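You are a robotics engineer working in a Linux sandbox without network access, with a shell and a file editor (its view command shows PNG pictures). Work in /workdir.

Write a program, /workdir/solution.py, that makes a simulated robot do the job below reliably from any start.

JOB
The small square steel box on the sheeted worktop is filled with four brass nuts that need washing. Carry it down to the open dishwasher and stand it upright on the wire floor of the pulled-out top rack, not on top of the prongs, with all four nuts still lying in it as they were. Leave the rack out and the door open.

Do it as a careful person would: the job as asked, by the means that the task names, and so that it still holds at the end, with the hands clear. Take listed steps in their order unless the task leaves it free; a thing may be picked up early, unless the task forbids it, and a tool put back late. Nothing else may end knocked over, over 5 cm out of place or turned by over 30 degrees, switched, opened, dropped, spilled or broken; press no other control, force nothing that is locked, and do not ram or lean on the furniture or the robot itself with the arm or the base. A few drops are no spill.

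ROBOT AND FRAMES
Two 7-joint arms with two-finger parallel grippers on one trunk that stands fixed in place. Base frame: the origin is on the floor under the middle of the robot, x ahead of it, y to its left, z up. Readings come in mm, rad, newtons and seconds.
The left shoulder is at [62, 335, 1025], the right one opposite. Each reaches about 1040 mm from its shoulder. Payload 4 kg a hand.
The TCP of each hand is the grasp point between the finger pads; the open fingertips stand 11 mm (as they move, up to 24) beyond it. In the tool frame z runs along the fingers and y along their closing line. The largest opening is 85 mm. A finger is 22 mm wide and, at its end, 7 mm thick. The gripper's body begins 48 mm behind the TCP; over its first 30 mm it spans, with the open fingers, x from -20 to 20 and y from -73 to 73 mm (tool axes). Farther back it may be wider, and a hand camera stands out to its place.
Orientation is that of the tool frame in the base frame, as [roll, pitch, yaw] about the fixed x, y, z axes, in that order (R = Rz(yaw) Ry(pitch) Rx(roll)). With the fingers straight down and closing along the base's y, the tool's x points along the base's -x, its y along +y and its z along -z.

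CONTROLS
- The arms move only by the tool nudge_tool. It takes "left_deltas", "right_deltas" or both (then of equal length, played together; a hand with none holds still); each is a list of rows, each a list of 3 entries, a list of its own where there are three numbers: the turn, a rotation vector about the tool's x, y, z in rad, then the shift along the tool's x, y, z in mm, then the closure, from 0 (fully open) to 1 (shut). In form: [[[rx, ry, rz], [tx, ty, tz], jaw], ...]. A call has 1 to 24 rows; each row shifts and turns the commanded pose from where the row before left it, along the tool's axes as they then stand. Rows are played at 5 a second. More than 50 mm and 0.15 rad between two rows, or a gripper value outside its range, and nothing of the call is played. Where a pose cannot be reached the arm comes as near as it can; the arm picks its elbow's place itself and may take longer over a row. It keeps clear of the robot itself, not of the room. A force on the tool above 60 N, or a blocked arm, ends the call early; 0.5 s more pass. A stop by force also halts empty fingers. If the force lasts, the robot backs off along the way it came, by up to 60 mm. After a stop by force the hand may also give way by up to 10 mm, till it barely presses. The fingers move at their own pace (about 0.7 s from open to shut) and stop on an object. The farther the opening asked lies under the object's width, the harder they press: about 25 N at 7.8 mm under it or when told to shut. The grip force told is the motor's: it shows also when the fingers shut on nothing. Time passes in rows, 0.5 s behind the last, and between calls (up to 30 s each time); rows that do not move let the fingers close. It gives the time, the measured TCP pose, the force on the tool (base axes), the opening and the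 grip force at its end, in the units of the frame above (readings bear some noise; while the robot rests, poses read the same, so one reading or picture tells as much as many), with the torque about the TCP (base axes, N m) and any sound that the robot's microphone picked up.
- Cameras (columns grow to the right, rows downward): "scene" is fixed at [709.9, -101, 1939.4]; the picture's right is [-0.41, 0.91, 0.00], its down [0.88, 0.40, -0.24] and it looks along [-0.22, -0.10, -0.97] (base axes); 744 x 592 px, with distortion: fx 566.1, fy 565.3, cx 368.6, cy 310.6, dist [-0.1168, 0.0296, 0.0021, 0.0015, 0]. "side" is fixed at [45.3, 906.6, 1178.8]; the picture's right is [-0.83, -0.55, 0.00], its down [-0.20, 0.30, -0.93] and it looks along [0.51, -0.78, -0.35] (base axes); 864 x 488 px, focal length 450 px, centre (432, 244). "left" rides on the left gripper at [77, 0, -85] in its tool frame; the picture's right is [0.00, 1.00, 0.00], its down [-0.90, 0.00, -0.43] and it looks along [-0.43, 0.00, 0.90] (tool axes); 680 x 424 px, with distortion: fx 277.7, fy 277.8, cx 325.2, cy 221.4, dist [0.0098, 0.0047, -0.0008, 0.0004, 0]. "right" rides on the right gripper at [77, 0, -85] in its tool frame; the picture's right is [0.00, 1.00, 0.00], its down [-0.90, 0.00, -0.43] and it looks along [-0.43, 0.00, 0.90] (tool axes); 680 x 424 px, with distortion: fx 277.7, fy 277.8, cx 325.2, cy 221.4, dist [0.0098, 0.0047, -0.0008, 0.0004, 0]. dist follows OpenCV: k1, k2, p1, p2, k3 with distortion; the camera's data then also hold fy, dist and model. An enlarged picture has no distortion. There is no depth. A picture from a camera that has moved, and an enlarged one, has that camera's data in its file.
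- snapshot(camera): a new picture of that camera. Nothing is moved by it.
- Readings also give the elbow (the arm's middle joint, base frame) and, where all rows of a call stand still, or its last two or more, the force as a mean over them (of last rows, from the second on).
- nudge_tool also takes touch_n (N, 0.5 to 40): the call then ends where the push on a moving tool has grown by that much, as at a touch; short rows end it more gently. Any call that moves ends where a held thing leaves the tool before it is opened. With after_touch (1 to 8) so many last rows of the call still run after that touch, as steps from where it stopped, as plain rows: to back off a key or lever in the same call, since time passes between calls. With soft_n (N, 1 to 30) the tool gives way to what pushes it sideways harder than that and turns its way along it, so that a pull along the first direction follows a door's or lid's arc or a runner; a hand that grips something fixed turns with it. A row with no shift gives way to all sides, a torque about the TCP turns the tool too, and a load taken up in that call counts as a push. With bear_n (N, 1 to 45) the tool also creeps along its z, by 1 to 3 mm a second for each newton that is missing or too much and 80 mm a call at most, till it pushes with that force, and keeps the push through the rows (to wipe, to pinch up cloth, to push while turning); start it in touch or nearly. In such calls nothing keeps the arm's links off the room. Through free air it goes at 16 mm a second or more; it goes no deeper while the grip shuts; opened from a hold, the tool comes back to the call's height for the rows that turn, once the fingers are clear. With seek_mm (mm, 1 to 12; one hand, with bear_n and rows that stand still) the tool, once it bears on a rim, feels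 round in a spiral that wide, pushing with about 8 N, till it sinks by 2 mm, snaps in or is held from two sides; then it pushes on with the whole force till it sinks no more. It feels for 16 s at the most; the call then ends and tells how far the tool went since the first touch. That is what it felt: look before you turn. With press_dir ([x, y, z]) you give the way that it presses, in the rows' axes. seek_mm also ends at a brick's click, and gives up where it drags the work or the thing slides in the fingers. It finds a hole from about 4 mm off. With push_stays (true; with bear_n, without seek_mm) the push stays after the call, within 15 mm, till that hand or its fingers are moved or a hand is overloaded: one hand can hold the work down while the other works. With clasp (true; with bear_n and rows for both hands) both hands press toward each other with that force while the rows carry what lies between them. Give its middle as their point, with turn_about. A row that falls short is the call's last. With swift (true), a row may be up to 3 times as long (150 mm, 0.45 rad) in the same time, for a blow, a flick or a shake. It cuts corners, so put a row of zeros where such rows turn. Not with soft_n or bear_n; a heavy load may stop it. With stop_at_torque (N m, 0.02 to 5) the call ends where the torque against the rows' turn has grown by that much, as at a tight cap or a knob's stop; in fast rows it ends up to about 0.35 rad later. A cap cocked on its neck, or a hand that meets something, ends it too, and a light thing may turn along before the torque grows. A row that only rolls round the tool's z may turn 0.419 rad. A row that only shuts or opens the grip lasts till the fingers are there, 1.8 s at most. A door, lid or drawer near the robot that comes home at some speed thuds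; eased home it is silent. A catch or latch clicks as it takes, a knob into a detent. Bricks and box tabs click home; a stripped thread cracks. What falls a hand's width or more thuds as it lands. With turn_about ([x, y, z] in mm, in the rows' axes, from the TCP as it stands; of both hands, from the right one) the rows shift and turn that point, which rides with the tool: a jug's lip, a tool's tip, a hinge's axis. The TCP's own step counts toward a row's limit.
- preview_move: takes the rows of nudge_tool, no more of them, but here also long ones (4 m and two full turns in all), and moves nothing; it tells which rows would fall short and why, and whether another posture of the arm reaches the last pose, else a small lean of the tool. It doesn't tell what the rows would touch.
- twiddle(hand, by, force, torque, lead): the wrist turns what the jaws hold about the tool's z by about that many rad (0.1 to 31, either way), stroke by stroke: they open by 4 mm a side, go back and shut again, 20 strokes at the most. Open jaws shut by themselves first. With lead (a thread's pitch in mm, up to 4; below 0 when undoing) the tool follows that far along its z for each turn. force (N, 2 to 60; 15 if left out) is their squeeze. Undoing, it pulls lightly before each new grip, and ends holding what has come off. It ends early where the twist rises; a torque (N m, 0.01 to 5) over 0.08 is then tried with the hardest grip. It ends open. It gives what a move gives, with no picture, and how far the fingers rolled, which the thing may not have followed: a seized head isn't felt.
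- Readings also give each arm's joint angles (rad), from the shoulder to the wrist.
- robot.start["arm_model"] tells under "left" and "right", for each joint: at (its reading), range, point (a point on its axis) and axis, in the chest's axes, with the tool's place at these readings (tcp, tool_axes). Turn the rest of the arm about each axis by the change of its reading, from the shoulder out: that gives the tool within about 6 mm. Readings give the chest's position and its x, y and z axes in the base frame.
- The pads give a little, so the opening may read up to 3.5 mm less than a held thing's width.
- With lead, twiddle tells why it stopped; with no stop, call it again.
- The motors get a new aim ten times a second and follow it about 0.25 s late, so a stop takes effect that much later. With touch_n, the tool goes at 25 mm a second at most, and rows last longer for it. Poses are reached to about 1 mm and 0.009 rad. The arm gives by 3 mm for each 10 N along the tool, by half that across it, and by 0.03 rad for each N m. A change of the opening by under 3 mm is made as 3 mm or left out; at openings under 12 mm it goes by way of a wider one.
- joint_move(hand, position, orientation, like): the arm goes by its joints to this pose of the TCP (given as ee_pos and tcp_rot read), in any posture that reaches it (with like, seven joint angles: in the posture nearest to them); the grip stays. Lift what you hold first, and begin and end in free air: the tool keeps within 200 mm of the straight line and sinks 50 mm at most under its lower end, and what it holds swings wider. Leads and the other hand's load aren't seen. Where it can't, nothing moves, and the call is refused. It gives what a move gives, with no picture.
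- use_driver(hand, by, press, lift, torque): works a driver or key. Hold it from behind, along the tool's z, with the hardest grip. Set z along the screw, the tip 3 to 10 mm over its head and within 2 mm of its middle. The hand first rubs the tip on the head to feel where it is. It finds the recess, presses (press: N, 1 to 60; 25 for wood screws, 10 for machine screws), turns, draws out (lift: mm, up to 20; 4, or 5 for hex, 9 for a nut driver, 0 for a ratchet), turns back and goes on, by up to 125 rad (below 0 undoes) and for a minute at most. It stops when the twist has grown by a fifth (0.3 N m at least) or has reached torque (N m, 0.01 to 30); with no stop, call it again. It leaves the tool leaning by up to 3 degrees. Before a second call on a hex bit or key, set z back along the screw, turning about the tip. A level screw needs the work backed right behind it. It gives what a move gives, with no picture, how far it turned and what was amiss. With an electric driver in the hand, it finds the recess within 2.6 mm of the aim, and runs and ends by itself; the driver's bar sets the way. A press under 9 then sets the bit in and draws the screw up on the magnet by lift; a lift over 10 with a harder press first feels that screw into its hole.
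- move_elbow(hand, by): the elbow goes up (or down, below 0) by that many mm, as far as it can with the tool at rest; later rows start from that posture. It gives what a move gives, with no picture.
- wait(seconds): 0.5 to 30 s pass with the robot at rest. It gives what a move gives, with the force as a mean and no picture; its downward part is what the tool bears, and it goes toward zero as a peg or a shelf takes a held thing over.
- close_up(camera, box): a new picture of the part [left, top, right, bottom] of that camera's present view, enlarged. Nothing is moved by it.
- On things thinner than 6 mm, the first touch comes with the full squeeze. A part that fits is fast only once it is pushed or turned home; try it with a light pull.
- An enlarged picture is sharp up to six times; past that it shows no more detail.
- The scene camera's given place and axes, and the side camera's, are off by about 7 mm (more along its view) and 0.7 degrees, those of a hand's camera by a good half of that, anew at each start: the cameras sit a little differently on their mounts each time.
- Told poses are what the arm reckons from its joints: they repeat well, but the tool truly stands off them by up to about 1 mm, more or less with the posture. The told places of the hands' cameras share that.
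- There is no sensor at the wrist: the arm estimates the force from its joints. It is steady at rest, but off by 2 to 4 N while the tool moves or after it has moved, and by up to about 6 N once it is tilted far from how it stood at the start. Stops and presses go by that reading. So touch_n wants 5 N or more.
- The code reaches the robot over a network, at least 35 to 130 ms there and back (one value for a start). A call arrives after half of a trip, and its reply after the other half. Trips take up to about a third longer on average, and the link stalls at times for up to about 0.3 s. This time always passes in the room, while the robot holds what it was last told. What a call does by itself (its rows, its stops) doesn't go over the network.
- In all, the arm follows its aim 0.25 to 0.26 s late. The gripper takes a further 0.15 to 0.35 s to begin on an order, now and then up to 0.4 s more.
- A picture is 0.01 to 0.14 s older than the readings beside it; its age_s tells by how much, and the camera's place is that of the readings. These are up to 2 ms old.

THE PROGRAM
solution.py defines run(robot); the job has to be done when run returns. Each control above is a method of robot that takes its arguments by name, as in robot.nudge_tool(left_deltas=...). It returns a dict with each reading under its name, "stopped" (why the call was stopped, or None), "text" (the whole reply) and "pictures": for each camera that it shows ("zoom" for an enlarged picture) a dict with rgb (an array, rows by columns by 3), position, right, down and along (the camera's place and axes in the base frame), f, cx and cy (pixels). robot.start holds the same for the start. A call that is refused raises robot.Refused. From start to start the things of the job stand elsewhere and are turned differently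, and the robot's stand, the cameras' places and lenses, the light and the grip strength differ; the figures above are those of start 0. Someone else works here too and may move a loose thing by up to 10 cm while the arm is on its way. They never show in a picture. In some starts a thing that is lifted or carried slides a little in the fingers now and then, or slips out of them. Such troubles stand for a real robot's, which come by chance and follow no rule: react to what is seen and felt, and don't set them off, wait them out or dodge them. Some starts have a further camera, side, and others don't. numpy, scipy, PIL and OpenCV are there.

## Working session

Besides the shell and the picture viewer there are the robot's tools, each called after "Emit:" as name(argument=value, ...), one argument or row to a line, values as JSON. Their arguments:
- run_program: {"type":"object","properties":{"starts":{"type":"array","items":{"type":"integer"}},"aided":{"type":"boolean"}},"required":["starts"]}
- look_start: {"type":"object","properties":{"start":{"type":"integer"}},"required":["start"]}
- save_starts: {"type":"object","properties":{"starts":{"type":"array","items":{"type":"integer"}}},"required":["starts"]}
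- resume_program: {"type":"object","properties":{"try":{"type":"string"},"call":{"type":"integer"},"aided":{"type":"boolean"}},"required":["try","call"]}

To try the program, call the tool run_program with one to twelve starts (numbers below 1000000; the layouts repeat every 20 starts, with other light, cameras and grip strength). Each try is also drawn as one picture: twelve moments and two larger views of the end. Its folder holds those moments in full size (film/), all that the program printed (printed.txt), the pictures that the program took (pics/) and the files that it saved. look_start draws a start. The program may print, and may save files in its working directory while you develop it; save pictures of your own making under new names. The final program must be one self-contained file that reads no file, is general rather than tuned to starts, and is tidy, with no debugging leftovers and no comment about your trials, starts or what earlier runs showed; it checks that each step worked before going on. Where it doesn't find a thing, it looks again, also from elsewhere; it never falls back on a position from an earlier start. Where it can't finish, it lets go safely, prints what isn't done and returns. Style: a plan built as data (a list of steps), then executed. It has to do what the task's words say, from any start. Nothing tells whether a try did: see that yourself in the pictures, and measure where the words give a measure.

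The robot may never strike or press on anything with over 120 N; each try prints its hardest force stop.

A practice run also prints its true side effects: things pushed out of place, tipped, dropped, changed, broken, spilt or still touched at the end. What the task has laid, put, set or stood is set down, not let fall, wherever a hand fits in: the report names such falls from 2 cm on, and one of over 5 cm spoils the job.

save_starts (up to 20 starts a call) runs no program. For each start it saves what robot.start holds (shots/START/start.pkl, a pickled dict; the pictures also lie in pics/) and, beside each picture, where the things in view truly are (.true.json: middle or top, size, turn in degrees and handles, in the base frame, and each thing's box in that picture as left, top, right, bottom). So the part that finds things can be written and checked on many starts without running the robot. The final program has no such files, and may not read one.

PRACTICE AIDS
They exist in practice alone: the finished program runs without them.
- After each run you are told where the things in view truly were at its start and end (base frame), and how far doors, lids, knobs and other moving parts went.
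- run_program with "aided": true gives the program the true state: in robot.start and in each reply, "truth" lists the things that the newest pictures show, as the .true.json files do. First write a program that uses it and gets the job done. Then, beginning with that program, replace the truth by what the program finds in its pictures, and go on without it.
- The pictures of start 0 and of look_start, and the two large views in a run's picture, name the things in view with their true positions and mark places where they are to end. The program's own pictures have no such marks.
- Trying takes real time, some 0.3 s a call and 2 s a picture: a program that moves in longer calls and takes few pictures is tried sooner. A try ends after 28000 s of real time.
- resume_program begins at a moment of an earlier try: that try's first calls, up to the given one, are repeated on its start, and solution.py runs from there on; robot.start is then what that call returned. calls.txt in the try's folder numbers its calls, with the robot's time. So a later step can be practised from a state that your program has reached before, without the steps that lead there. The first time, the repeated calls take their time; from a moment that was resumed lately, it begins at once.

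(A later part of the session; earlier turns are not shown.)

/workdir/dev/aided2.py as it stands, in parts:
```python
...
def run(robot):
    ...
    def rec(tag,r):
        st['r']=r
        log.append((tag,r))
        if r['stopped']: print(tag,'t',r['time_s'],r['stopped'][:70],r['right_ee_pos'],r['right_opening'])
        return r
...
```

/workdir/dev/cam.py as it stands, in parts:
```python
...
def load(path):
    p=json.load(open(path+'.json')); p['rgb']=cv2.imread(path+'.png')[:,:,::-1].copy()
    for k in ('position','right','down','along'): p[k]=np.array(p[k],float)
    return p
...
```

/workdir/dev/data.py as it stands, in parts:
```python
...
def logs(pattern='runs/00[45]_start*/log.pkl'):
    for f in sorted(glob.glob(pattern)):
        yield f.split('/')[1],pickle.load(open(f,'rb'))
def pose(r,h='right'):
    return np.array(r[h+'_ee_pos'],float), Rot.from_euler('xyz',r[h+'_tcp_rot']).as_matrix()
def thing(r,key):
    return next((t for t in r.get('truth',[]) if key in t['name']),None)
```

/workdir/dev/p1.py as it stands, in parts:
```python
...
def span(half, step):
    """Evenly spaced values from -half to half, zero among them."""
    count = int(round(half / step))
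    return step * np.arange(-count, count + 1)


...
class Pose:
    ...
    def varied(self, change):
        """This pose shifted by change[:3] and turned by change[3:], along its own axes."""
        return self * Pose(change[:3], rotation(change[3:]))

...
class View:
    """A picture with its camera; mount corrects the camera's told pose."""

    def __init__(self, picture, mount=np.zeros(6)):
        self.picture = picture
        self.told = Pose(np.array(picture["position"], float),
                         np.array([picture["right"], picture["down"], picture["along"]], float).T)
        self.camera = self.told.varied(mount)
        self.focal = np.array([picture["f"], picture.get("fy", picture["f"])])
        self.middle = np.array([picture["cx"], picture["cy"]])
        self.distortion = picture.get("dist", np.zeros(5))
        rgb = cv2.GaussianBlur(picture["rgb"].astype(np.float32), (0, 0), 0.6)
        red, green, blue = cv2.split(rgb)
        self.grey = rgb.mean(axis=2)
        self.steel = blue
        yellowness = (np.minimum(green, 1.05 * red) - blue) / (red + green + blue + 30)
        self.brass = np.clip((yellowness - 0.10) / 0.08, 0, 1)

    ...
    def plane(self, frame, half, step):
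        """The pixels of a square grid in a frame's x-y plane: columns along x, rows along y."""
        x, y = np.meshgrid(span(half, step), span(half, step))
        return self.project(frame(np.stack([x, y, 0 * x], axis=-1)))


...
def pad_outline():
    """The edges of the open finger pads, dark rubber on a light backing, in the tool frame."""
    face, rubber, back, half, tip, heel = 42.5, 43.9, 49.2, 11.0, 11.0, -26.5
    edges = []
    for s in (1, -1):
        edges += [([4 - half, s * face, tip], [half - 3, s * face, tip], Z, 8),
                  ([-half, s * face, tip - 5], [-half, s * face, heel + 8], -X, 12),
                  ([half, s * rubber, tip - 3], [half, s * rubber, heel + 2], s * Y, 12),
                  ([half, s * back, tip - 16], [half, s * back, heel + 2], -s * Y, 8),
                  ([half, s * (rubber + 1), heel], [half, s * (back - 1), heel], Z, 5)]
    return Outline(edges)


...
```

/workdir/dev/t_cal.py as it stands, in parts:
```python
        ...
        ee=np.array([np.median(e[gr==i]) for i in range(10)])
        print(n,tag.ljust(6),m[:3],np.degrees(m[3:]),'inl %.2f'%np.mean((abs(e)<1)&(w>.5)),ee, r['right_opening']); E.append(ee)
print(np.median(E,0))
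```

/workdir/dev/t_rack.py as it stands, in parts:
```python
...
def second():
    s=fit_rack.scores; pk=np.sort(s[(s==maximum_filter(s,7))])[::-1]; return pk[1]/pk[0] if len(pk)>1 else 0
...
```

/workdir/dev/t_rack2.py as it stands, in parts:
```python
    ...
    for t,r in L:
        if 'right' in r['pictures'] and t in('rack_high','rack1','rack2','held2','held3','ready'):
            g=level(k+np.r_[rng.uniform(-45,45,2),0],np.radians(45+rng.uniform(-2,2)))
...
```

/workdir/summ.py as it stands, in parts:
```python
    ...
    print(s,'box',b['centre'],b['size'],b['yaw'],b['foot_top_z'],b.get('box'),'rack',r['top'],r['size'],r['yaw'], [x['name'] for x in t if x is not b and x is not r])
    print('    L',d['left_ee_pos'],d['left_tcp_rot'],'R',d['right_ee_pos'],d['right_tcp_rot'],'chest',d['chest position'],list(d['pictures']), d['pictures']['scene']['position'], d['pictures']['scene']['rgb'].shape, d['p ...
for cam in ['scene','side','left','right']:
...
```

```bash
cd /workdir && python - <<'E'
import json,numpy as np
u=np.array([1,1,0])/2**.5; v=np.array([-1,1,0])/2**.5; z=np.array([0,0,1.]); S=np.array([60,-335,1025])
for s in range(20):
    T=[t for c in ('left','scene','right') for t in json.load(open(f'shots/{s}/pics/000_{c}.true.json'))['things']]
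    k=next(np.array(t['top']) for t in T if 'rack floor' in t['name']); b=next(np.array(t['centre']) for t in T if 'steel' in t['name'])
    tin=next((np.array(t['centre']) for t in T if t['name']=='paint tin'),None)
    q=k-161.5*u+98.5*v; g=k-215*u+85*v; g[2]=1040
    d=lambda p:round(np.linalg.norm(p+309.5*z-S))
    print(s,k,b,'place',d(q+21*z),'gate',d(g),'look',d(b+110*z),'box uv',round((b-k)@u),round((b-k)@v),'tin',tin is not None and (round((tin-k)@u),round((tin-k)@v)),sorted({t['name'] for t in T}-{'steel back box','brass cap nut','top dishwasher rack floor','paint tin','paint tin handle'}))
E
```

```text
0 [626. 201. 485.] [ 668. -286.  929.] place 657 gate 654 look 690 box uv -315 -374 tin False ['dehumidifier fan dial', 'dehumidifier power switch']
1 [591. 236. 485.] [ 627. -245.  929.] place 664 gate 661 look 659 box uv -315 -366 tin False ['dehumidifier fan dial', 'dehumidifier power switch']
2 [591. 166. 485.] [ 587. -276.  929.] place 611 gate 612 look 621 box uv -315 -310 tin False []
3 [626. 272. 485.] [ 665. -212.  929.] place 712 gate 704 look 697 box uv -315 -370 tin False ['dehumidifier fan dial', 'dehumidifier power switch']
4 [591. 236. 485.] [ 620. -237.  929.] place 664 gate 661 look 654 box uv -314 -355 tin False ['dehumidifier fan dial', 'dehumidifier power switch']
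5 [591. 236. 485.] [ 594. -212.  929.] place 664 gate 661 look 636 box uv -315 -319 tin (-49, -399) []
6 [591. 165. 485.] [ 595. -284.  929.] place 610 gate 611 look 627 box uv -315 -320 tin False []
7 [626. 272. 485.] [ 636. -183.  929.] place 712 gate 704 look 678 box uv -315 -329 tin False ['dehumidifier fan dial', 'dehumidifier power switch']
8 [556. 201. 485.] [ 573. -262.  929.] place 619 gate 619 look 611 box uv -315 -339 tin False []
9 [626. 272. 485.] [ 658. -206.  929.] place 712 gate 704 look 692 box uv -315 -361 tin False ['dehumidifier fan dial', 'dehumidifier power switch']
10 [520. 236. 485.] [ 513. -201.  929.] place 630 gate 629 look 573 box uv -314 -304 tin (-49, -384) []
11 [556. 201. 485.] [ 591. -279.  929.] place 619 gate 619 look 624 box uv -315 -364 tin (-50, -443) []
12 [591. 236. 485.] [ 602. -220.  929.] place 664 gate 661 look 642 box uv -315 -330 tin False ['dehumidifier fan dial', 'dehumidifier power switch']
13 [556. 201. 485.] [ 562. -251.  929.] place 619 gate 619 look 603 box uv -315 -324 tin False []
14 [591. 166. 485.] [ 588. -277.  929.] place 611 gate 612 look 622 box uv -315 -311 tin (-50, -391) []
15 [591. 236. 485.] [ 632. -250.  929.] place 664 gate 661 look 663 box uv -315 -373 tin False ['dehumidifier fan dial', 'dehumidifier power switch']
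16 [520. 236. 485.] [ 533. -222.  929.] place 630 gate 629 look 584 box uv -315 -333 tin False []
17 [626. 201. 485.] [ 625. -243.  929.] place 657 gate 654 look 658 box uv -315 -313 tin False ['dehumidifier fan dial', 'dehumidifier power switch']
18 [626. 272. 485.] [ 643. -190.  929.] place 712 gate 704 look 682 box uv -315 -339 tin False ['dehumidifier fan dial', 'dehumidifier power switch']
19 [662. 236. 485.] [ 683. -230.  929.] place 704 gate 698 look 710 box uv -315 -344 tin False ['dehumidifier fan dial', 'dehumidifier power switch']
```

```bash
cd /workdir && cat > solution.py <<'E'
"""Carries the steel box of brass nuts from the worktop down into the dishwasher's top rack.

The right arm does the work. The job is the list PLAN at the end of this file: each step checks its
own outcome and is tried again if that fails; a box that has moved or slipped is looked for afresh.
Lengths are in mm, angles in rad.
"""
import itertools
from dataclasses import dataclass
from typing import Callable

import cv2
import numpy as np
from scipy.ndimage import convolve1d, map_coordinates
from scipy.optimize import least_squares
from scipy.spatial.transform import Rotation

X, Y, Z = np.eye(3)
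QUARTER = np.pi / 2

# The box. Its frame lies in its middle, with the two lugs along x.
BOX_WIDTH = 70.0
BOX_HALF_HEIGHT = 17.5
RIM_INSIDE = 32.8
LUG_END, LUG_HALF_WIDTH, LUG_HEIGHT = 24.6, 5.0, 15.0
NUTS, NUT_TOP, NUT_RING, NUT_HOLE = 4, 0.5, 8.8, 4.0

# The rack. Its frame lies in the middle of its floor, with y the way it is pulled out.
RACK_HEIGHT, WORKTOP_HEIGHT = 485.0, 912.0
RACK_HALF_WIDTH, RACK_HALF_DEPTH, RACK_RIM = 251.3, 230.0, 73.0
LONG_WIRES = -229.0 + 45.06 * np.arange(11)
CROSS_WIRES = -168.0 + 59.25 * np.arange(7)
WIRE_AXIS = -2.0
# Places in the rack's frame: a mesh of the floor midway between the side wall and the prongs, the
# free air above it in front of the worktop, and the middle of the worktop within the arm's reach.
MESH = np.array([LONG_WIRES[1:3].mean(), CROSS_WIRES[4:6].mean(), 0.0])
SHAFT = np.array([-215.0, 85.0, 0.0])
WORKTOP = np.array([-250.0, -400.0, WORKTOP_HEIGHT - RACK_HEIGHT])

# The robot.
SHOULDER = np.array([60.0, -335.0, 1025.0])
WRIST_REACH, HAND_LENGTH = 718.0, 309.5
ROWS_PER_CALL, ROWS_PER_SECOND, TURN_PER_ROW = 24, 5, 0.11
OPEN, SHUT = 0.0, 1.0
FINGERS_DOWN = [np.pi, 0.0, -QUARTER]
LEFT_PARKED = dict(position=[300, 600, 1150], orientation=FINGERS_DOWN, like=[-0.85, 0.15, 0, 1.45, 0, 1.55, 2.3])
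RIGHT_READY = dict(position=[350, -120, 1090], orientation=FINGERS_DOWN, like=[0.6, 0.15, 0, 1.55, 0, 1.45, -2.2])

# The handling. Speeds are in mm a second.
BRISK, GENTLE, SLOW = 200.0, 110.0, 60.0
TRAVEL_HEIGHT = WORKTOP_HEIGHT + 125.0
FAR_LOOK, NEAR_LOOK = 110.0, 55.0
GRIP_ABOVE_MIDDLE = 2.0
LIFT = 42.0
ABOVE_PRONGS = 100.0
LAST_GAP = 14.0
TOUCH_FORCE = 6.0


class Setback(Exception):
    """A step did not work."""


class BoxAstray(Setback):
    """The box is not where it was thought to be."""


# ---------------------------------------------------------------- geometry

def rotation(vector):
    return Rotation.from_rotvec(vector).as_matrix()


def heading(direction):
    return np.arctan2(direction[1], direction[0])


def span(half, step):
    """Evenly spaced values from -half to half, zero among them."""
    count = int(round(half / step))
    return step * np.arange(-count, count + 1)


def lattice(*values):
    return np.array(list(itertools.product(*values)), float)


@dataclass
class Pose:
    place: np.ndarray
    axes: np.ndarray

    def __call__(self, points):
        return self.place + np.asarray(points, float) @ self.axes.T

    def __mul__(self, other):
        return Pose(self(other.place), self.axes @ other.axes)

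    def inverse(self):
        return Pose(-self.axes.T @ self.place, self.axes.T)

    def shifted(self, by):
        return Pose(self.place + by, self.axes)

    def backed_off(self, by):
        return self.shifted(-by * self.axes[:, 2])

    def varied(self, change):
        """This pose shifted by change[:3] and turned by change[3:], along its own axes."""
        return self * Pose(change[:3], rotation(change[3:]))

    def distance(self, other):
        return np.linalg.norm(self.place - other.place)

    def turn_to(self, other):
        return Rotation.from_matrix(self.axes.T @ other.axes).as_rotvec()

    @property
    def yaw(self):
        return heading(self.axes[:, 0])

    @property
    def tilt(self):
        return np.arccos(min(1.0, self.axes[2, 2]))


def level(place, yaw):
    return Pose(np.asarray(place, float), rotation(yaw * Z))


def hand_pose(place, yaw, lean=0.0):
    """The fingers point down, the camera stands out toward yaw, and the wrist leans to that side."""
    return Pose(np.asarray(place, float), rotation(yaw * Z) @ rotation(np.pi * X) @ rotation(-lean * Y))


def overreach(tool):
    """By how much the wrist would be too far from the shoulder."""
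    return np.linalg.norm(tool.backed_off(HAND_LENGTH).place - SHOULDER) - WRIST_REACH


def grip_pose(box, least_yaw):
    """A grip on two outer walls, turned up to a quarter past least_yaw and as upright as reach allows."""
    yaw = least_yaw + (box.yaw - least_yaw) % QUARTER
    grips = [hand_pose(box.place + GRIP_ABOVE_MIDDLE * Z, yaw, lean) for lean in np.radians([0, 7, 14, 21, -7, -14])]
    return min(grips, key=lambda grip: max(0.0, overreach(grip.backed_off(FAR_LOOK))))


# ---------------------------------------------------------------- pictures

def sample(image, pixels):
    return map_coordinates(image, [pixels[..., 1], pixels[..., 0]], order=1, cval=np.nan)


class View:
    """A picture with its camera; mount corrects the camera's told pose."""

    def __init__(self, picture, mount=np.zeros(6)):
        self.told = Pose(np.array(picture["position"], float),
                         np.array([picture["right"], picture["down"], picture["along"]], float).T)
        self.camera = self.told.varied(mount)
        self.focal = np.array([picture["f"], picture.get("fy", picture["f"])])
        self.middle = np.array([picture["cx"], picture["cy"]])
        self.distortion = picture.get("dist", np.zeros(5))
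        rgb = cv2.GaussianBlur(picture["rgb"].astype(np.float32), (0, 0), 0.6)
        red, green, blue = cv2.split(rgb)
        self.grey = rgb.mean(axis=2)
        self.steel = blue
        self.yellow = np.minimum(green, 1.05 * red) - blue
        self.brass = np.clip((self.yellow / (red + green + blue + 30) - 0.10) / 0.08, 0, 1)

    def project(self, points, camera=None):
        local = (camera or self.camera).inverse()(points)
        depth = np.maximum(local[..., 2], 1e-3)
        x, y = (np.clip(local[..., i] / depth, -1.5, 1.5) for i in (0, 1))
        k1, k2, p1, p2, k3 = self.distortion
        r2 = x * x + y * y
        gain = 1 + r2 * (k1 + r2 * (k2 + r2 * k3))
        bent = np.stack([x * gain + 2 * p1 * x * y + p2 * (r2 + 2 * x * x),
                         y * gain + 2 * p2 * x * y + p1 * (r2 + 2 * y * y)], axis=-1)
        return bent * self.focal + self.middle

    def plane(self, frame, half, step):
        """The pixels of a square grid in a frame's x-y plane: columns along x, rows along y."""
        x, y = np.meshgrid(span(half, step), span(half, step))
        return self.project(frame(np.stack([x, y, 0 * x], axis=-1)))


def peak(scores):
    row, column = np.unravel_index(scores.argmax(), scores.shape)
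    return int(column), int(row)


class Outline:
    """Points along a thing's straight edges, given as (start, end, brighter side, number of points)."""

    def __init__(self, edges):
        starts, ends, sides, counts = zip(*edges)
        ways = np.subtract(ends, starts)
        self.points = np.vstack([np.linspace(*edge) for edge in zip(starts, ends, counts)])
        self.along = np.repeat(ways / np.linalg.norm(ways, axis=1, keepdims=True), counts, axis=0)
        self.bright = np.repeat(sides, counts, axis=0)

    def best_of(self, view, image, places, turns, gap):
        """The pose, out of all these places with all these turns, that shows most contrast."""
        shade = np.log(image + 12)
        best, best_score = None, -np.inf
        for axes in turns:
            dark, light = (sample(shade, view.project(places[:, None] + (self.points + side * self.bright) @ axes.T))
                           for side in (-gap, gap))
            scores = np.clip(np.nan_to_num(light - dark), -0.2, 0.5).mean(axis=1)
            if scores.max() > best_score:
                best, best_score = Pose(places[scores.argmax()], axes), scores.max()
        return best

    def fit(self, image, to_pixels, change, spread):
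        """Adjusts change, by about spread, till to_pixels(change, points) lies on the image's edges.

        Gives the change and the share of the outline that was found there.
        """
        for reach in (5.0, 3.0, 2.0):
            pixels = to_pixels(change, self.points)
            way = to_pixels(change, self.points + self.along) - pixels
            normal = way[:, ::-1] * [-1, 1] / (np.linalg.norm(way, axis=1, keepdims=True) + 1e-9)
            normal *= np.sign(((to_pixels(change, self.points + self.bright) - pixels) * normal).sum(axis=1))[:, None]
            offsets = span(reach, 0.25)
            dark, light = (sample(image, pixels[:, None] + (offsets + side)[:, None] * normal[:, None])
                           for side in (-1, 1))
            rise = np.nan_to_num(light - dark)
            steepest = (rise * (1 - 0.5 * (offsets / reach) ** 2)).argmax(axis=1)
            contrast = np.nan_to_num(rise / (0.5 * (dark + light) + 12))[np.arange(len(pixels)), steepest]
            weight = np.clip(contrast / 0.2, 0, 1)
            found = pixels + offsets[steepest, None] * normal

            def misses(trial):
                return ((to_pixels(trial, self.points) - found) * normal).sum(axis=1)

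            change = least_squares(lambda trial: np.r_[weight * misses(trial), trial / spread], change,
                                   loss="soft_l1", f_scale=0.7, x_scale=spread).x
        return change, np.mean((np.abs(misses(change)) < 1.3) & (weight > 0.4))


def box_outline():
    """The inner edge of the box's rim and the edges of its lugs, light against the dark inside."""
    edges = []
    for out, along in ((X, Y), (-X, Y), (Y, X), (-Y, X)):
        middle = RIM_INSIDE * out + BOX_HALF_HEIGHT * Z
        edges += [(middle + 8 * side, middle + 29 * side, out, 8) for side in (along, -along)]
    for out in (X, -X):
        end = LUG_END * out + LUG_HEIGHT * Z
        edges.append((end - 3 * Y, end + 3 * Y, out, 4))
        edges += [(end + LUG_HALF_WIDTH * side + 1.5 * out, end + LUG_HALF_WIDTH * side + 6 * out, -side, 4)
                  for side in (Y, -Y)]
    return Outline(edges)


def pad_outline():
    """The edges of the open finger pads, dark rubber on a light backing, in the tool frame."""
    face, rubber, back, half, tip, heel = 42.5, 43.9, 49.2, 11.0, 11.0, -26.5
    edges = []
    for s in (1, -1):
        edges += [([4 - half, s * face, tip], [half - 3, s * face, tip], Z, 8),
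                  ([-half, s * face, tip - 5], [-half, s * face, heel + 8], -X, 12),
                  ([half, s * rubber, tip - 3], [half, s * rubber, heel + 2], s * Y, 12),
                  ([half, s * back, tip - 16], [half, s * back, heel + 2], -s * Y, 8),
                  ([half, s * (rubber + 1), heel], [half, s * (back - 1), heel], Z, 5)]
    return Outline(edges)


BOX_OUTLINE = box_outline()
PAD_OUTLINE = pad_outline()


def measure_mount(picture, tool):
    """How far the hand camera sits off its told pose, from where it sees the open fingers, or None."""
    view = View(picture)
    shifts = lattice(span(12, 1.5), span(12, 1.5), span(15, 1.5))
    seen = PAD_OUTLINE.best_of(view, view.grey, tool.place - shifts @ view.told.axes.T, [tool.axes], 1.3)
    mount, share = PAD_OUTLINE.fit(view.grey, lambda trial, points: view.project(tool(points), view.told.varied(trial)),
                                   np.r_[(tool.place - seen.place) @ view.told.axes, 0, 0, 0],
                                   np.r_[5, 5, 5, 0.005, 0.005, 0.005])
    return mount if share > 0.8 else None


def ring_mean(image, inner, outer, step):
    radius = np.hypot(*np.meshgrid(span(outer, step), span(outer, step)))
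    ring = ((radius >= inner) & (radius <= outer)).astype(np.float32)
    return cv2.filter2D(image, -1, ring / ring.sum(), borderType=cv2.BORDER_CONSTANT)


def spot_box(view, area, half):
    """The rough pose of the box in a square area at its height, a lone patch of brass in the dark, or None."""
    step = 2.5
    pixels = view.plane(area, half, step)
    brass = np.nan_to_num(sample(view.brass, pixels))
    dark = np.nan_to_num(np.clip((60 - sample(view.steel, pixels)) / 30, 0, 1))
    mixture = np.minimum(ring_mean(brass, 0, 30, step), 2 * ring_mean(dark * (1 - brass), 0, 30, step))
    scores = mixture * ring_mean(dark, 0, 30, step) - 3 * ring_mean(brass, 50, 90, step)
    if scores.max() < 0.15:
        return None
    return area * level([*span(half, step)[list(peak(scores))], 0], 0)


def refine_box(view, frame, box, spread):
    """The box's pose, varied in the given frame till it fits the picture, or None."""
    relative = frame.inverse() * box
    change, share = BOX_OUTLINE.fit(view.steel, lambda trial, points: view.project(frame.varied(trial)(relative(points))),
                                    np.zeros(6), spread)
    return frame.varied(change) * relative if share > 0.65 else None


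def fit_standing_box(view, near):
    """The pose of a box that stands within a hand's width or so of near, or None."""
    spotted = spot_box(view, level(near.place, near.yaw), 180)
    if spotted is None:
        return None
    turns = [rotation(yaw * Z) for yaw in np.radians(np.arange(0, 180, 5))]
    rough = BOX_OUTLINE.best_of(view, view.steel, spotted.place + lattice(span(21, 3), span(21, 3), (0, 8)), turns, 2.2)
    turns = [rough.axes @ rotation(yaw * Z) for yaw in np.radians(np.r_[span(4, 2), 90 + span(4, 2)])]
    rough = BOX_OUTLINE.best_of(view, view.steel, rough.place + lattice(span(4, 1), span(4, 1), span(9, 3)), turns, 0.9)
    return refine_box(view, rough, rough, np.r_[5, 5, 5, 0.04, 0.04, 0.1])


def fit_held_box(view, tool, grip):
    """The pose of a box between the fingers that may have slid or swung since it sat at grip, or None."""
    box = tool * grip
    places = box.place + lattice(span(8, 1), span(2, 1), np.arange(-6, 20)) @ tool.axes.T
    turns = [rotation(swing * tool.axes[:, 1]) @ box.axes for swing in np.radians(span(15, 3))]
    rough = BOX_OUTLINE.best_of(view, view.steel, places, turns, 0.7)
    return refine_box(view, Pose(rough.place, tool.axes), rough, np.r_[3, 3, 3, 0.02, 0.04, 0.03])


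def count_nuts(view, box):
    """How many nuts lie flat in the box: each shows as a brass ring round a dark hole."""
    angles = np.linspace(0, 2 * np.pi, 12, endpoint=False)
    circle = np.c_[np.cos(angles), np.sin(angles), 0 * angles]
    grid = span(RIM_INSIDE - NUT_RING, 1.0)
    middles = lattice(grid, grid, [NUT_TOP])
    ring, hole = (np.nan_to_num(sample(view.yellow, view.project(box(middles[:, None] + radius * circle))))
                  for radius in (NUT_RING, NUT_HOLE))
    scores = (np.quantile(ring, 0.3, axis=1) - hole.mean(axis=1)) / max(np.quantile(ring, 0.9), 5.0)
    count = 0
    while scores.max() > 0.25:
        scores[np.linalg.norm(middles - middles[scores.argmax()], axis=1) < 2 * NUT_RING] = 0
        count += 1
    return count


def wire_evidence(image, gap):
    """How plainly a thin line runs down each column, lighter or darker than both its sides."""
    image = convolve1d(image, np.ones(5) / 5, axis=0)
    left, right = (image - np.roll(image, side, axis=1) for side in (gap, -gap))
    ridge = np.nan_to_num(np.maximum(np.minimum(left, right), -np.maximum(left, right)))
    ridge = cv2.GaussianBlur(np.clip(ridge / 0.2, 0, 1).astype(np.float32), (0, 0), 0.8)
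    return ridge - cv2.blur(ridge, (7 * gap, 1))


def wire_pattern(grid, offsets, half_length):
    """A square image of wires that run down its columns."""
    step = grid[1] - grid[0]
    across = sum(np.clip(step - np.abs(grid - offset), 0, None) for offset in offsets)
    return np.outer(np.abs(grid) < half_length, across).astype(np.float32)


def fit_rack(view, guess, reach, turns, step, least_wire):
    """The rack's pose within reach and turns of guess, or None if too little of its wire shows."""
    grid, shifts = span(RACK_HALF_WIDTH + 2 * step, step), span(reach, step)
    sides, ends = [-RACK_HALF_WIDTH, RACK_HALF_WIDTH], [-RACK_HALF_DEPTH, RACK_HALF_DEPTH]
    layers = [(height, weight * wire_pattern(grid, long, RACK_HALF_DEPTH - 25),
               weight * wire_pattern(grid, cross, RACK_HALF_WIDTH - 25))
              for height, long, cross, weight in ((WIRE_AXIS, [*LONG_WIRES, *sides], [*CROSS_WIRES, *ends], 1),
                                                  (RACK_RIM, sides, ends, 3))]
    shade = np.log(view.grey + 12)
    gap = int(round(6.5 / step))
    best, most_wire = None, least_wire
    for turn in turns:
        frame = guess * level(0 * Z, turn)
        wire = 0
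        for height, long, cross in layers:
            image = sample(shade, view.plane(frame.shifted(height * Z), shifts[-1] + grid[-1], step))
            wire += cv2.matchTemplate(wire_evidence(image, gap), long, cv2.TM_CCORR)
            wire += cv2.matchTemplate(wire_evidence(image.T.copy(), gap), cross, cv2.TM_CCORR).T
        if wire.max() > most_wire:
            best, most_wire = frame * level([*shifts[list(peak(wire))], 0], 0), wire.max()
    return best


# ---------------------------------------------------------------- the arm

def eased_rows(start, goal, count, closure):
    """Rows for a straight move that begins and ends softly."""
    order = np.arange(count)
    shares = np.minimum(1, np.minimum(order + 1, count - order) / (0.25 * count + 1))
    shift, turn = goal.place - start.place, start.turn_to(goal)
    rows, axes = [], start.axes
    for share in shares / shares.sum():
        rows.append([(share * turn).tolist(), (share * shift @ axes).tolist(), closure])
        axes = axes @ rotation(share * turn)
    return rows


class Arm:
    """The right arm with its camera and its latest readings."""

    def __init__(self, robot):
        self.robot = robot
        self.readings = robot.start
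        self.closure = OPEN
        self.mount = np.zeros(6)

    @property
    def tool(self):
        return Pose(np.array(self.readings["right_ee_pos"], float),
                    Rotation.from_euler("xyz", self.readings["right_tcp_rot"]).as_matrix())

    @property
    def holding(self):
        return self.closure == SHUT and abs(self.readings["right_opening"] - BOX_WIDTH) < 5

    def take_posture(self, hand, posture):
        self.readings = self.robot.joint_move(hand=hand, **posture)
        if np.linalg.norm(np.subtract(self.readings[f"{hand}_ee_pos"], posture["position"])) > 20:
            raise Setback(f"the {hand} hand did not arrive")

    def play(self, rows, **guard):
        """Plays the rows and tells whether something stopped them."""
        was_holding = self.holding
        self.readings = self.robot.nudge_tool(right_deltas=rows, **guard)
        stopped = self.readings["stopped"] or ""
        if was_holding and self.closure == SHUT and ("left the tool" in stopped or not self.holding):
            self.closure = OPEN
            raise BoxAstray("the box slipped out of the fingers")
        return bool(stopped)

    def move(self, goal, speed, **guard):
        """Goes straight to goal, in as many legs as the calls need."""
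        full_rows = max(self.tool.distance(goal) * ROWS_PER_SECOND / speed,
                        np.linalg.norm(self.tool.turn_to(goal)) / TURN_PER_ROW)
        count = max(2, int(np.ceil(1.35 * full_rows)))
        legs = -(-count // ROWS_PER_CALL)
        for left in range(legs, 0, -1):
            start = self.tool
            end = Pose(start.place + (goal.place - start.place) / left, start.axes @ rotation(start.turn_to(goal) / left))
            if self.play(eased_rows(start, end, -(-count // legs), self.closure), **guard):
                raise Setback("the hand met something on its way")
        if self.tool.distance(goal) > 10:
            raise Setback("the hand did not arrive")

    def rise(self, by):
        self.move(self.tool.backed_off(by), SLOW if self.holding else GENTLE)

    def feel_down(self, depth):
        """Sinks by up to depth and tells whether it met support."""
        step = [[0, 0, 0], (-1.5 * Z @ self.tool.axes).tolist(), self.closure]
        count = int(np.ceil(depth / 1.5))
        return any(self.play([step] * min(ROWS_PER_CALL, count - done), touch_n=TOUCH_FORCE)
                   for done in range(0, count, ROWS_PER_CALL))

    def set_fingers(self, closure):
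        self.closure = closure
        self.play([[[0, 0, 0], [0, 0, 0], closure]] * 2)

    def look(self, calibrate=False):
        picture = self.robot.snapshot(camera="right")["pictures"]["right"]
        if calibrate:
            mount = measure_mount(picture, self.tool)
            self.mount = self.mount if mount is None else mount
        return View(picture, self.mount)


# ---------------------------------------------------------------- the steps

class Job:
    """What is known of the rack and the box, and the steps that act on it."""

    def __init__(self, robot):
        self.robot = robot
        self.arm = Arm(robot)
        self.rack = None
        self.box = None      # where the box last stood
        self.grip = None     # the box's pose in the tool frame while it is held
        self.nuts_seen = 0

    def look_from(self, camera):
        return View(self.robot.snapshot(camera=camera)["pictures"][camera])

    def over_rack(self, point, height, lean=0.0):
        """The hand over a point of the rack, its fingers closing across it and its camera toward the tub."""
        return hand_pose(self.rack(point + (height - RACK_HEIGHT) * Z), self.rack.yaw - QUARTER, lean)

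    def over_mesh(self, gap):
        """The hand's pose that holds the box level, this far above the chosen mesh."""
        up = self.grip.axes[:, 2]
        tool = self.over_rack(MESH, RACK_HEIGHT + gap + BOX_HALF_HEIGHT, np.arctan2(-up[0], -up[2]))
        return tool.shifted(-tool.axes @ self.grip.place)

    def grip_on(self, box):
        on_worktop = box.place[2] > WORKTOP_HEIGHT - 50
        return grip_pose(box, self.rack.yaw + np.radians(165 if on_worktop else 225))

    def travel(self, goal, speed):
        """Moves to goal; between the worktop and the rack the way leads through the shaft."""
        lower, upper = sorted((self.arm.tool, goal), key=lambda pose: pose.place[2])
        if lower.place[2] < WORKTOP_HEIGHT < upper.place[2]:
            self.arm.move(Pose(self.over_rack(SHAFT, upper.place[2]).place, lower.axes), speed)
        self.arm.move(goal, speed)

    def see_grip(self, view):
        box = fit_held_box(view, self.arm.tool, self.grip)
        if box is not None:
            self.grip = self.arm.tool.inverse() * box

    def clear_arms(self):
        self.arm.take_posture("left", LEFT_PARKED)
        self.arm.take_posture("right", RIGHT_READY)
        self.arm.set_fingers(OPEN)

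    def rack_views(self):
        yield View(self.robot.start["pictures"]["left"])
        yield self.arm.look()
        for camera in ("scene", "side", "left"):
            if camera in self.robot.start["pictures"]:
                yield self.look_from(camera)

    def find_rack(self):
        ahead = level([560, 100, RACK_HEIGHT], QUARTER)
        for view in self.rack_views():
            rough = fit_rack(view, ahead, 350, np.radians(span(90, 2)), 3.25, 1200)
            if rough is not None and self.survey_rack(rough):
                return
        raise Setback("the rack was not found")

    def survey_rack(self, rough):
        """Measures the rack from above and again from nearer; tells whether both agree."""
        self.rack = rough
        self.arm.move(self.over_rack(SHAFT, TRAVEL_HEIGHT), BRISK)
        from_above = fit_rack(self.arm.look(), rough, 200, np.radians(span(4, 1)), 2.0, 2200)
        if from_above is None:
            return False
        self.rack = from_above
        self.arm.move(self.over_rack(SHAFT, TRAVEL_HEIGHT), BRISK)
        self.arm.move(self.over_rack(MESH, WORKTOP_HEIGHT - 90), BRISK)
        from_nearer = fit_rack(self.arm.look(), from_above, 70, np.radians(span(2, 0.5)), 2.0, 2200)
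        self.arm.move(self.over_rack(SHAFT, TRAVEL_HEIGHT), BRISK)
        if from_nearer is None or from_nearer.distance(from_above) > 20:
            return False
        self.rack = from_nearer
        return True

    def box_sightings(self):
        """Rough poses of the box, or None, each from another view."""
        worktop = self.rack * level(WORKTOP + BOX_HALF_HEIGHT * Z, 0)
        rack_floor = self.rack * level(MESH + BOX_HALF_HEIGHT * Z, 0)
        if self.box is not None:
            self.arm.rise(70)
            surface = worktop if self.arm.tool.place[2] > WORKTOP_HEIGHT else rack_floor
            yield spot_box(self.arm.look(), level([*self.arm.tool.place[:2], surface.place[2]], surface.yaw), 170)
        for camera in ("scene", "side"):
            if camera in self.robot.start["pictures"]:
                self.travel(self.over_rack(SHAFT, TRAVEL_HEIGHT), BRISK)
                yield spot_box(self.look_from(camera), worktop, 330)
        self.travel(hand_pose(worktop([-100, 200, 220]), self.rack.yaw - QUARTER), BRISK)
        yield spot_box(self.arm.look(), worktop, 330)
        self.travel(self.over_rack(SHAFT, TRAVEL_HEIGHT), BRISK)
        self.travel(self.over_rack(MESH, RACK_HEIGHT + 250), BRISK)
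        yield spot_box(self.arm.look(), rack_floor, 120)

    def find_box(self):
        for rough in self.box_sightings():
            if rough is not None and self.close_in_on(rough):
                return
        raise Setback("the box was not found standing upright")

    def close_in_on(self, box):
        """Follows the box with ever nearer looks; tells whether it now stands right under the hand."""
        for height in (FAR_LOOK, NEAR_LOOK, NEAR_LOOK, NEAR_LOOK):
            self.travel(self.grip_on(box).backed_off(height), BRISK)
            box = fit_standing_box(self.arm.look(calibrate=box.place[2] > WORKTOP_HEIGHT), box)
            if box is None:
                self.arm.rise(FAR_LOOK - height)
                return False
            self.box = box
            if height == NEAR_LOOK and self.arm.tool.distance(self.grip_on(box).backed_off(height)) < 6:
                return True
        return False

    def grip_box(self):
        try:
            self.arm.move(self.grip_on(self.box).backed_off(NEAR_LOOK), SLOW)
            self.arm.move(self.grip_on(self.box), SLOW, touch_n=2 * TOUCH_FORCE)
        except Setback as trouble:
            raise BoxAstray(trouble) from trouble
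        tool = self.arm.tool
        box = fit_held_box(self.arm.look(), tool, tool.inverse() * self.box)
        if box is None or box.distance(self.box) > 7:
            raise BoxAstray("the box is not between the fingers")
        self.box, self.grip = box, tool.inverse() * box
        self.arm.set_fingers(SHUT)
        if not self.arm.holding:
            self.arm.set_fingers(OPEN)
            raise BoxAstray("the fingers did not shut on the box")

    def lift_box(self):
        in_rack = self.box.place[2] < WORKTOP_HEIGHT - 50
        lifted = self.box.shifted((ABOVE_PRONGS if in_rack else LIFT) * Z)
        self.arm.move(lifted * self.grip.inverse(), SLOW)
        self.see_grip(self.arm.look())

    def carry_box(self):
        hover = self.over_mesh(ABOVE_PRONGS)
        if self.arm.tool.place[2] > WORKTOP_HEIGHT:
            self.arm.move(Pose(self.over_rack(SHAFT, self.arm.tool.place[2]).place, hover.axes), GENTLE)
        self.arm.move(hover, BRISK)
        view = self.arm.look()
        self.see_grip(view)
        self.rack = fit_rack(view, self.rack, 18, np.radians(span(1, 0.5)), 1.5, 700) or self.rack

    def set_box_down(self):
        self.arm.move(self.over_mesh(ABOVE_PRONGS), SLOW)
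        self.arm.move(self.over_mesh(LAST_GAP), GENTLE)
        for _ in range(3):
            supported = self.arm.feel_down(LAST_GAP + 10)
            self.see_grip(self.arm.look())
            self.box = self.arm.tool * self.grip
            gap = self.box.place[2] - BOX_HALF_HEIGHT - RACK_HEIGHT
            if gap < 5:
                break
        if not supported or abs(gap) > 8:
            raise Setback("the box did not come to rest on the rack's floor")

    def let_go(self):
        self.arm.set_fingers(OPEN)
        if self.arm.readings["right_opening"] < BOX_WIDTH + 10:
            raise Setback("the fingers did not open")
        self.arm.move((self.box * self.grip.inverse()).backed_off(FAR_LOOK), SLOW)

    def check_box(self):
        view = self.arm.look()
        box = fit_standing_box(view, self.box)
        wanted = level(self.rack(MESH + BOX_HALF_HEIGHT * Z), 0)
        if box is None or box.distance(wanted) > 20 or box.tilt > np.radians(6):
            raise BoxAstray("the box does not stand level on its mesh")
        self.nuts_seen = count_nuts(view, box)

    def withdraw(self):
        self.travel(self.over_rack(SHAFT, TRAVEL_HEIGHT), BRISK)

    def give_up(self):
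        """Stands a held box back where it was taken from, and takes the hand away."""
        if self.arm.holding:
            taken_from = self.taken_from
            self.arm.rise(ABOVE_PRONGS if self.arm.tool.place[2] < RACK_HEIGHT + ABOVE_PRONGS else 0)
            self.travel(taken_from.shifted(LIFT * Z), GENTLE)
            if not self.arm.feel_down(LIFT + 10):
                raise Setback("nothing bears the box")
            self.arm.set_fingers(OPEN)
        self.arm.rise(70)


# ---------------------------------------------------------------- the plan

@dataclass
class Step:
    aim: str
    action: Callable[[Job], None]
    tries: int = 2


FIND_BOX = Step("find the box", Job.find_box)
PLAN = [
    Step("bring both arms into position", Job.clear_arms),
    Step("find and measure the rack", Job.find_rack),
    FIND_BOX,
    Step("grip the box", Job.grip_box, tries=5),
    Step("lift the box", Job.lift_box, tries=5),
    Step("carry the box down over the rack", Job.carry_box, tries=5),
    Step("stand the box on the rack's floor", Job.set_box_down, tries=3),
    Step("let go of the box", Job.let_go),
    Step("check that the box stands level", Job.check_box, tries=3),
    Step("take the hand away", Job.withdraw),
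]


def run(robot):
    job = Job(robot)
    tries_left = [step.tries for step in PLAN]
    index = 0
    while index < len(PLAN) and tries_left[index]:
        try:
            PLAN[index].action(job)
            index += 1
        except (Setback, robot.Refused) as trouble:
            print(f"Could not {PLAN[index].aim}: {trouble}.")
            tries_left[index] -= 1
            if isinstance(trouble, BoxAstray) and tries_left[index]:
                index = PLAN.index(FIND_BOX)
    if index == len(PLAN):
        print(f"The box stands in the rack, with {job.nuts_seen} of {NUTS} nuts seen lying in it.")
        return
    print("Not done: " + "; ".join(step.aim for step in PLAN[index:]) + ".")
    try:
        job.give_up()
    except (Setback, robot.Refused) as trouble:
        print(f"Could not clear away: {trouble}.")
E
python - <<'E'
import re
s=open('/workdir/solution.py').read()
s=s.replace("""        self.nuts_seen = 0
""","""        self.taken_from = None
        self.nuts_seen = 0
""")
s=s.replace("""        self.box, self.grip = box, tool.inverse() * box
        self.arm.set_fingers(SHUT)""","""        self.box, self.grip, self.taken_from = box, tool.inverse() * box, tool
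        self.arm.set_fingers(SHUT)""")
s=s.replace("""            taken_from = self.taken_from
""","").replace("self.travel(taken_from.shifted","self.travel(self.taken_from.shifted")
open('/workdir/solution.py','w').write(s)
E
cat > dev/t_off.py <<'E'
import sys,time,json; sys.path.insert(0,'dev'); sys.path.insert(0,'.')
from solution import *; from data import *
import solution as S
np.set_printoptions(suppress=True,precision=1,linewidth=200)
M=pickle.load(open('dev/mounts2.pkl','rb'))
for n,L in logs():
    k=np.array(thing(L[0][1],'rack floor')['top']); rack=level(k,np.radians(45)); o=[]
    wt=rack*level(WORKTOP+BOX_HALF_HEIGHT*Z,0)
    for t,r in L:
        th=thing(r,'steel')
        if th is None: continue
        b=level(th['centre'],0)
        for c,p in r['pictures'].items():
            if t in('start','scene2','ready','rack_high'):
                q=spot_box(View(p),wt,330); o.append(f"{t[:3]}/{c[:2]} {'-' if q is None else round(q.distance(b))}")
            if t in('box1','free1'):
                v=View(p,M[n]); box=fit_standing_box(v,b.shifted(np.array([40,-50,0])))
                o.append(f"{t} "+('none' if box is None else f"{box.distance(b):.1f} nuts {count_nuts(v,box)}"))
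    print(n,' | '.join(o))
E
python dev/t_off.py
```

```text
004_start0 sta/sc 6 | sta/ri - | sta/le 19 | sta/si - | rac/ri - | sce/sc 6 | box1 2.3 nuts 4 | free1 1.9 nuts 4
004_start10 sta/sc 12 | sta/ri 2 | sta/le - | sta/si 315 | rac/ri - | sce/sc 12 | box1 2.5 nuts 4 | free1 none
004_start19 sta/sc 14 | sta/ri - | sta/le 18 | sta/si - | rac/ri - | sce/sc 14 | box1 2.2 nuts 4 | free1 1.9 nuts 4
004_start3 sta/sc 13 | sta/ri - | sta/le 16 | sta/si - | rac/ri - | sce/sc 11 | box1 1.9 nuts 5 | free1 2.3 nuts 4
005_start21 sta/sc 6 | sta/ri 9 | sta/le 18 | sta/si 298 | rea/ri - | rac/ri - | sce/sc 6 | box1 1.8 nuts 5 | free1 1.5 nuts 4
005_start22 sta/sc 8 | sta/ri 4 | sta/le 36 | sta/si - | rea/ri - | rac/ri - | sce/sc 8 | box1 3.0 nuts 4 | free1 2.9 nuts 4
005_start24 sta/sc 26 | sta/ri 8 | sta/le 18 | sta/si - | rea/ri - | rac/ri - | sce/sc 26 | box1 2.4 nuts 4 | free1 2.9 nuts 4
005_start25 sta/sc 5 | sta/ri - | sta/le 21 | sta/si - | rea/ri - | rac/ri - | sce/sc 8 | box1 1.6 nuts 4 | free1 1.4 nuts 4
005_start26 sta/sc 13 | sta/ri 17 | sta/le 30 | sta/si 237 | rea/ri - | rac/ri - | sce/sc 15 | box1 2.6 nuts 4 | free1 3.2 nuts 4
005_start27 sta/sc 19 | sta/ri 4 | sta/le 27 | sta/si 374 | rea/ri - | rac/ri - | sce/sc 19 | box1 3.1 nuts 4 | box1 2.1 nuts 4 | box1 2.3 nuts 4 | free1 3.6 nuts 5
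005_start28 sta/sc 15 | sta/ri 16 | sta/le - | sta/si 131 | rea/ri - | rac/ri - | sce/sc 15 | box1 1.8 nuts 5 | free1 1.6 nuts 4
005_start29 sta/sc 29 | sta/ri 20 | sta/le 13 | sta/si - | rea/ri - | rac/ri - | sce/sc 29 | box1 2.0 nuts 4 | free1 2.0 nuts 4
```

```bash
cd /workdir && cat > dev/t_nuts.py <<'E'
import sys,time,json; sys.path.insert(0,'dev'); sys.path.insert(0,'.')
from solution import *; from data import *
np.set_printoptions(suppress=True,precision=2,linewidth=200)
M=pickle.load(open('dev/mounts2.pkl','rb'))
def peaks(view,box):
    angles = np.linspace(0, 2 * np.pi, 12, endpoint=False)
    circle = np.c_[np.cos(angles), np.sin(angles), 0 * angles]
    grid = span(RIM_INSIDE - NUT_RING, 1.0)
    middles = lattice(grid, grid, [NUT_TOP])
    ring, hole = (np.nan_to_num(sample(view.yellow, view.project(box(middles[:, None] + radius * circle)))) for radius in (NUT_RING, NUT_HOLE))
    scores = (np.quantile(ring, 0.3, axis=1) - hole.mean(axis=1)) / max(np.quantile(ring, 0.9), 5.0)
    o=[]
    for i in range(5):
        o.append(scores.max()); m=middles[scores.argmax()]
        scores[np.linalg.norm(middles - m, axis=1) < 2 * NUT_RING] = -1
    return np.array(o),m[:2]
for n,L in logs():
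    for t,r in L:
        if t in('box1','free1') and 'right' in r['pictures']:
            v=View(r['pictures']['right'],M[n]); box=fit_standing_box(v,level(thing(r,'steel')['centre'],0))
            if box: print(n,t,*peaks(v,box))
E
python dev/t_nuts.py
```

```text
004_start0 box1 [0.92 0.92 0.78 0.78 0.16] [1. 0.]
004_start0 free1 [0.89 0.86 0.84 0.81 0.06] [-2. -1.]
004_start10 box1 [0.9  0.83 0.82 0.81 0.17] [0. 0.]
004_start19 box1 [0.9  0.84 0.82 0.82 0.17] [0. 0.]
004_start19 free1 [0.93 0.89 0.87 0.85 0.04] [0. 2.]
004_start3 box1 [0.83 0.82 0.82 0.76 0.26] [0. 0.]
004_start3 free1 [0.87 0.85 0.82 0.79 0.06] [ 1. -1.]
005_start21 box1 [0.97 0.93 0.84 0.81 0.26] [0. 0.]
005_start21 free1 [0.91 0.89 0.88 0.84 0.07] [-2.  1.]
005_start22 box1 [0.94 0.92 0.87 0.86 0.22] [0. 0.]
005_start22 free1 [0.91 0.89 0.88 0.88 0.03] [0. 2.]
005_start24 box1 [0.95 0.92 0.89 0.82 0.13] [0. 0.]
005_start24 free1 [0.94 0.93 0.92 0.89 0.02] [3. 0.]
005_start25 box1 [0.87 0.83 0.8  0.73 0.11] [-1.  0.]
005_start25 free1 [0.85 0.84 0.84 0.8  0.07] [ 0. -1.]
005_start26 box1 [0.83 0.81 0.77 0.76 0.24] [0. 0.]
005_start26 free1 [0.88 0.87 0.83 0.8  0.09] [ 2. -1.]
005_start27 box1 [0.9  0.85 0.85 0.83 0.24] [1. 0.]
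005_start27 box1 [0.91 0.83 0.77 0.66 0.02] [-19. -10.]
005_start27 box1 [0.92 0.83 0.73 0.61 0.02] [-17.  24.]
005_start27 free1 [0.9  0.87 0.74 0.55 0.52] [-21. -19.]
005_start28 box1 [0.88 0.81 0.81 0.8  0.32] [0. 0.]
005_start28 free1 [0.9  0.89 0.86 0.85 0.06] [1. 2.]
005_start29 box1 [0.88 0.78 0.73 0.7  0.23] [1. 0.]
005_start29 free1 [0.81 0.81 0.79 0.79 0.09] [0. 0.]
```

```bash
cd /workdir && python - <<'E'
s=open('solution.py').read()
s=s.replace("while scores.max() > 0.25:","while count < NUTS and scores.max() > 0.42:")
s=s.replace("""        for camera in ("scene", "side"):
            if camera in self.robot.start["pictures"]:
                self.travel(self.over_rack(SHAFT, TRAVEL_HEIGHT), BRISK)
                yield spot_box(self.look_from(camera), worktop, 330)
""","""        self.travel(self.over_rack(SHAFT, TRAVEL_HEIGHT), BRISK)
        yield spot_box(self.look_from("scene"), worktop, 330)
""")
open('solution.py','w').write(s)
E
python -c "import solution"
```

```text
(no output)
```

Emit:
run_program(
  starts=[0,10,27],
)

```text
start 0: the program ran to its end; ended at 73 s after 34 calls; force stops 0; side effects: none; picture: runs/006_start0/film.png
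truly, at the start (base frame, mm): steel back box middle [668.0, -286.0, 929.0], turned -45.0 degrees; top dishwasher rack floor top [626.0, 201.0, 485.0], turned -135.0 degrees; dehumidifier fan dial middle [410.0, -650.0, 811.0], turned to 0.0 degrees (shut 0.0, open 90.0); dehumidifier power switch middle [474.0, -573.0, 803.0], turned to -12.0 degrees (shut -12.0, open 12.0)
truly, at the end (base frame, mm): steel back box middle [443.0, 158.0, 502.0], turned 45.0 degrees; top dishwasher rack floor top [626.0, 201.0, 485.0], turned -135.0 degrees
truly, parts that move: dehumidifier fan dial turns from 0 (shut) to 90 (open) degrees: 0 at the start, 0 to 0 on the way, 0 at the end; dehumidifier power switch turns from -12 (shut) to 12 (open) degrees: -12 at the start, -12 to -12 on the way, -12 at the end; top dishwasher rack slides from 0 (shut) to 410 (open) mm: 410 at the start, 410 to 410 on the way, 410 at the end; paint tin handle turns from -100 (shut) to 100 (open) degrees: -0 at the start, -0 to -0 on the way, -0 at the end; dishwasher door turns from 0 (shut) to 88 (open) degrees: 88 at the start, 88 to 88 on the way, 88 at the end
The box stands in the rack, with 4 of 4 nuts seen lying in it.

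start 10: the program ran to its end; ended at 142 s after 60 calls; force stops 0; side effects: none; picture: runs/006_start10/film.png
truly, at the start (base frame, mm): steel back box middle [513.0, -201.0, 929.0], turned -45.0 degrees; top dishwasher rack floor top [520.0, 236.0, 485.0], turned -135.0 degrees; brass cap nut middle [493.0, -201.0, 923.0], turned -45.0 degrees; brass cap nut middle [513.0, -182.0, 923.0], turned -45.0 degrees; brass cap nut middle [513.0, -221.0, 923.0], turned -45.0 degrees; brass cap nut middle [533.0, -201.0, 923.0], turned -45.0 degrees; paint tin handle middle [757.0, -70.0, 1081.0], turned to -0.0 degrees (shut -100.0, open 100.0); paint tin middle [757.0, -70.0, 984.0], turned -37.0 degrees
truly, at the end (base frame, mm): steel back box middle [513.0, -201.0, 929.0], turned -45.0 degrees; top dishwasher rack floor top [520.0, 236.0, 485.0], turned -135.0 degrees; brass cap nut middle [513.0, -182.0, 923.0], turned -45.0 degrees; brass cap nut middle [493.0, -201.0, 923.0], turned -45.0 degrees; brass cap nut middle [533.0, -201.0, 923.0], turned -45.0 degrees
truly, parts that move: paint tin handle turns from -100 (shut) to 100 (open) degrees: -0 at the start, -0 to -0 on the way, -0 at the end; top dishwasher rack slides from 0 (shut) to 410 (open) mm: 410 at the start, 410 to 410 on the way, 410 at the end
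Could not find and measure the rack: the rack was not found.
Could not find and measure the rack: the rack was not found.
Not done: find and measure the rack; find the box; grip the box; lift the box; carry the box down over the rack; stand the box on the rack's floor; let go of the box; check that the box stands level; take the hand away.

start 27: the program ran to its end; ended at 99 s after 45 calls; force stops 0; side effects: none; picture: runs/006_start27/film.png
truly, at the start (base frame, mm): steel back box middle [636.0, -183.0, 929.0], turned -45.0 degrees; top dishwasher rack floor top [626.0, 272.0, 485.0], turned -135.0 degrees; brass cap nut middle [616.0, -183.0, 923.0], turned -45.0 degrees; brass cap nut middle [636.0, -203.0, 923.0], turned -45.0 degrees; brass cap nut middle [636.0, -163.0, 923.0], turned -45.0 degrees; brass cap nut middle [656.0, -183.0, 923.0], turned -45.0 degrees
truly, at the end (base frame, mm): steel back box middle [444.0, 227.0, 502.0], turned 46.0 degrees; top dishwasher rack floor top [626.0, 272.0, 485.0], turned -135.0 degrees
truly, parts that move: top dishwasher rack slides from 0 (shut) to 410 (open) mm: 410 at the start, 410 to 410 on the way, 410 at the end; paint tin handle turns from -100 (shut) to 100 (open) degrees: -0 at the start, -0 to -0 on the way, -0 at the end; dehumidifier power switch turns from -12 (shut) to 12 (open) degrees: -12 at the start, -12 to -12 on the way, -12 at the end; dishwasher door turns from 0 (shut) to 88 (open) degrees: 88 at the start, 88 to 88 on the way, 88 at the end
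Could not lift the box: the box slipped out of the fingers.
The box stands in the rack, with 4 of 4 nuts seen lying in it.
```

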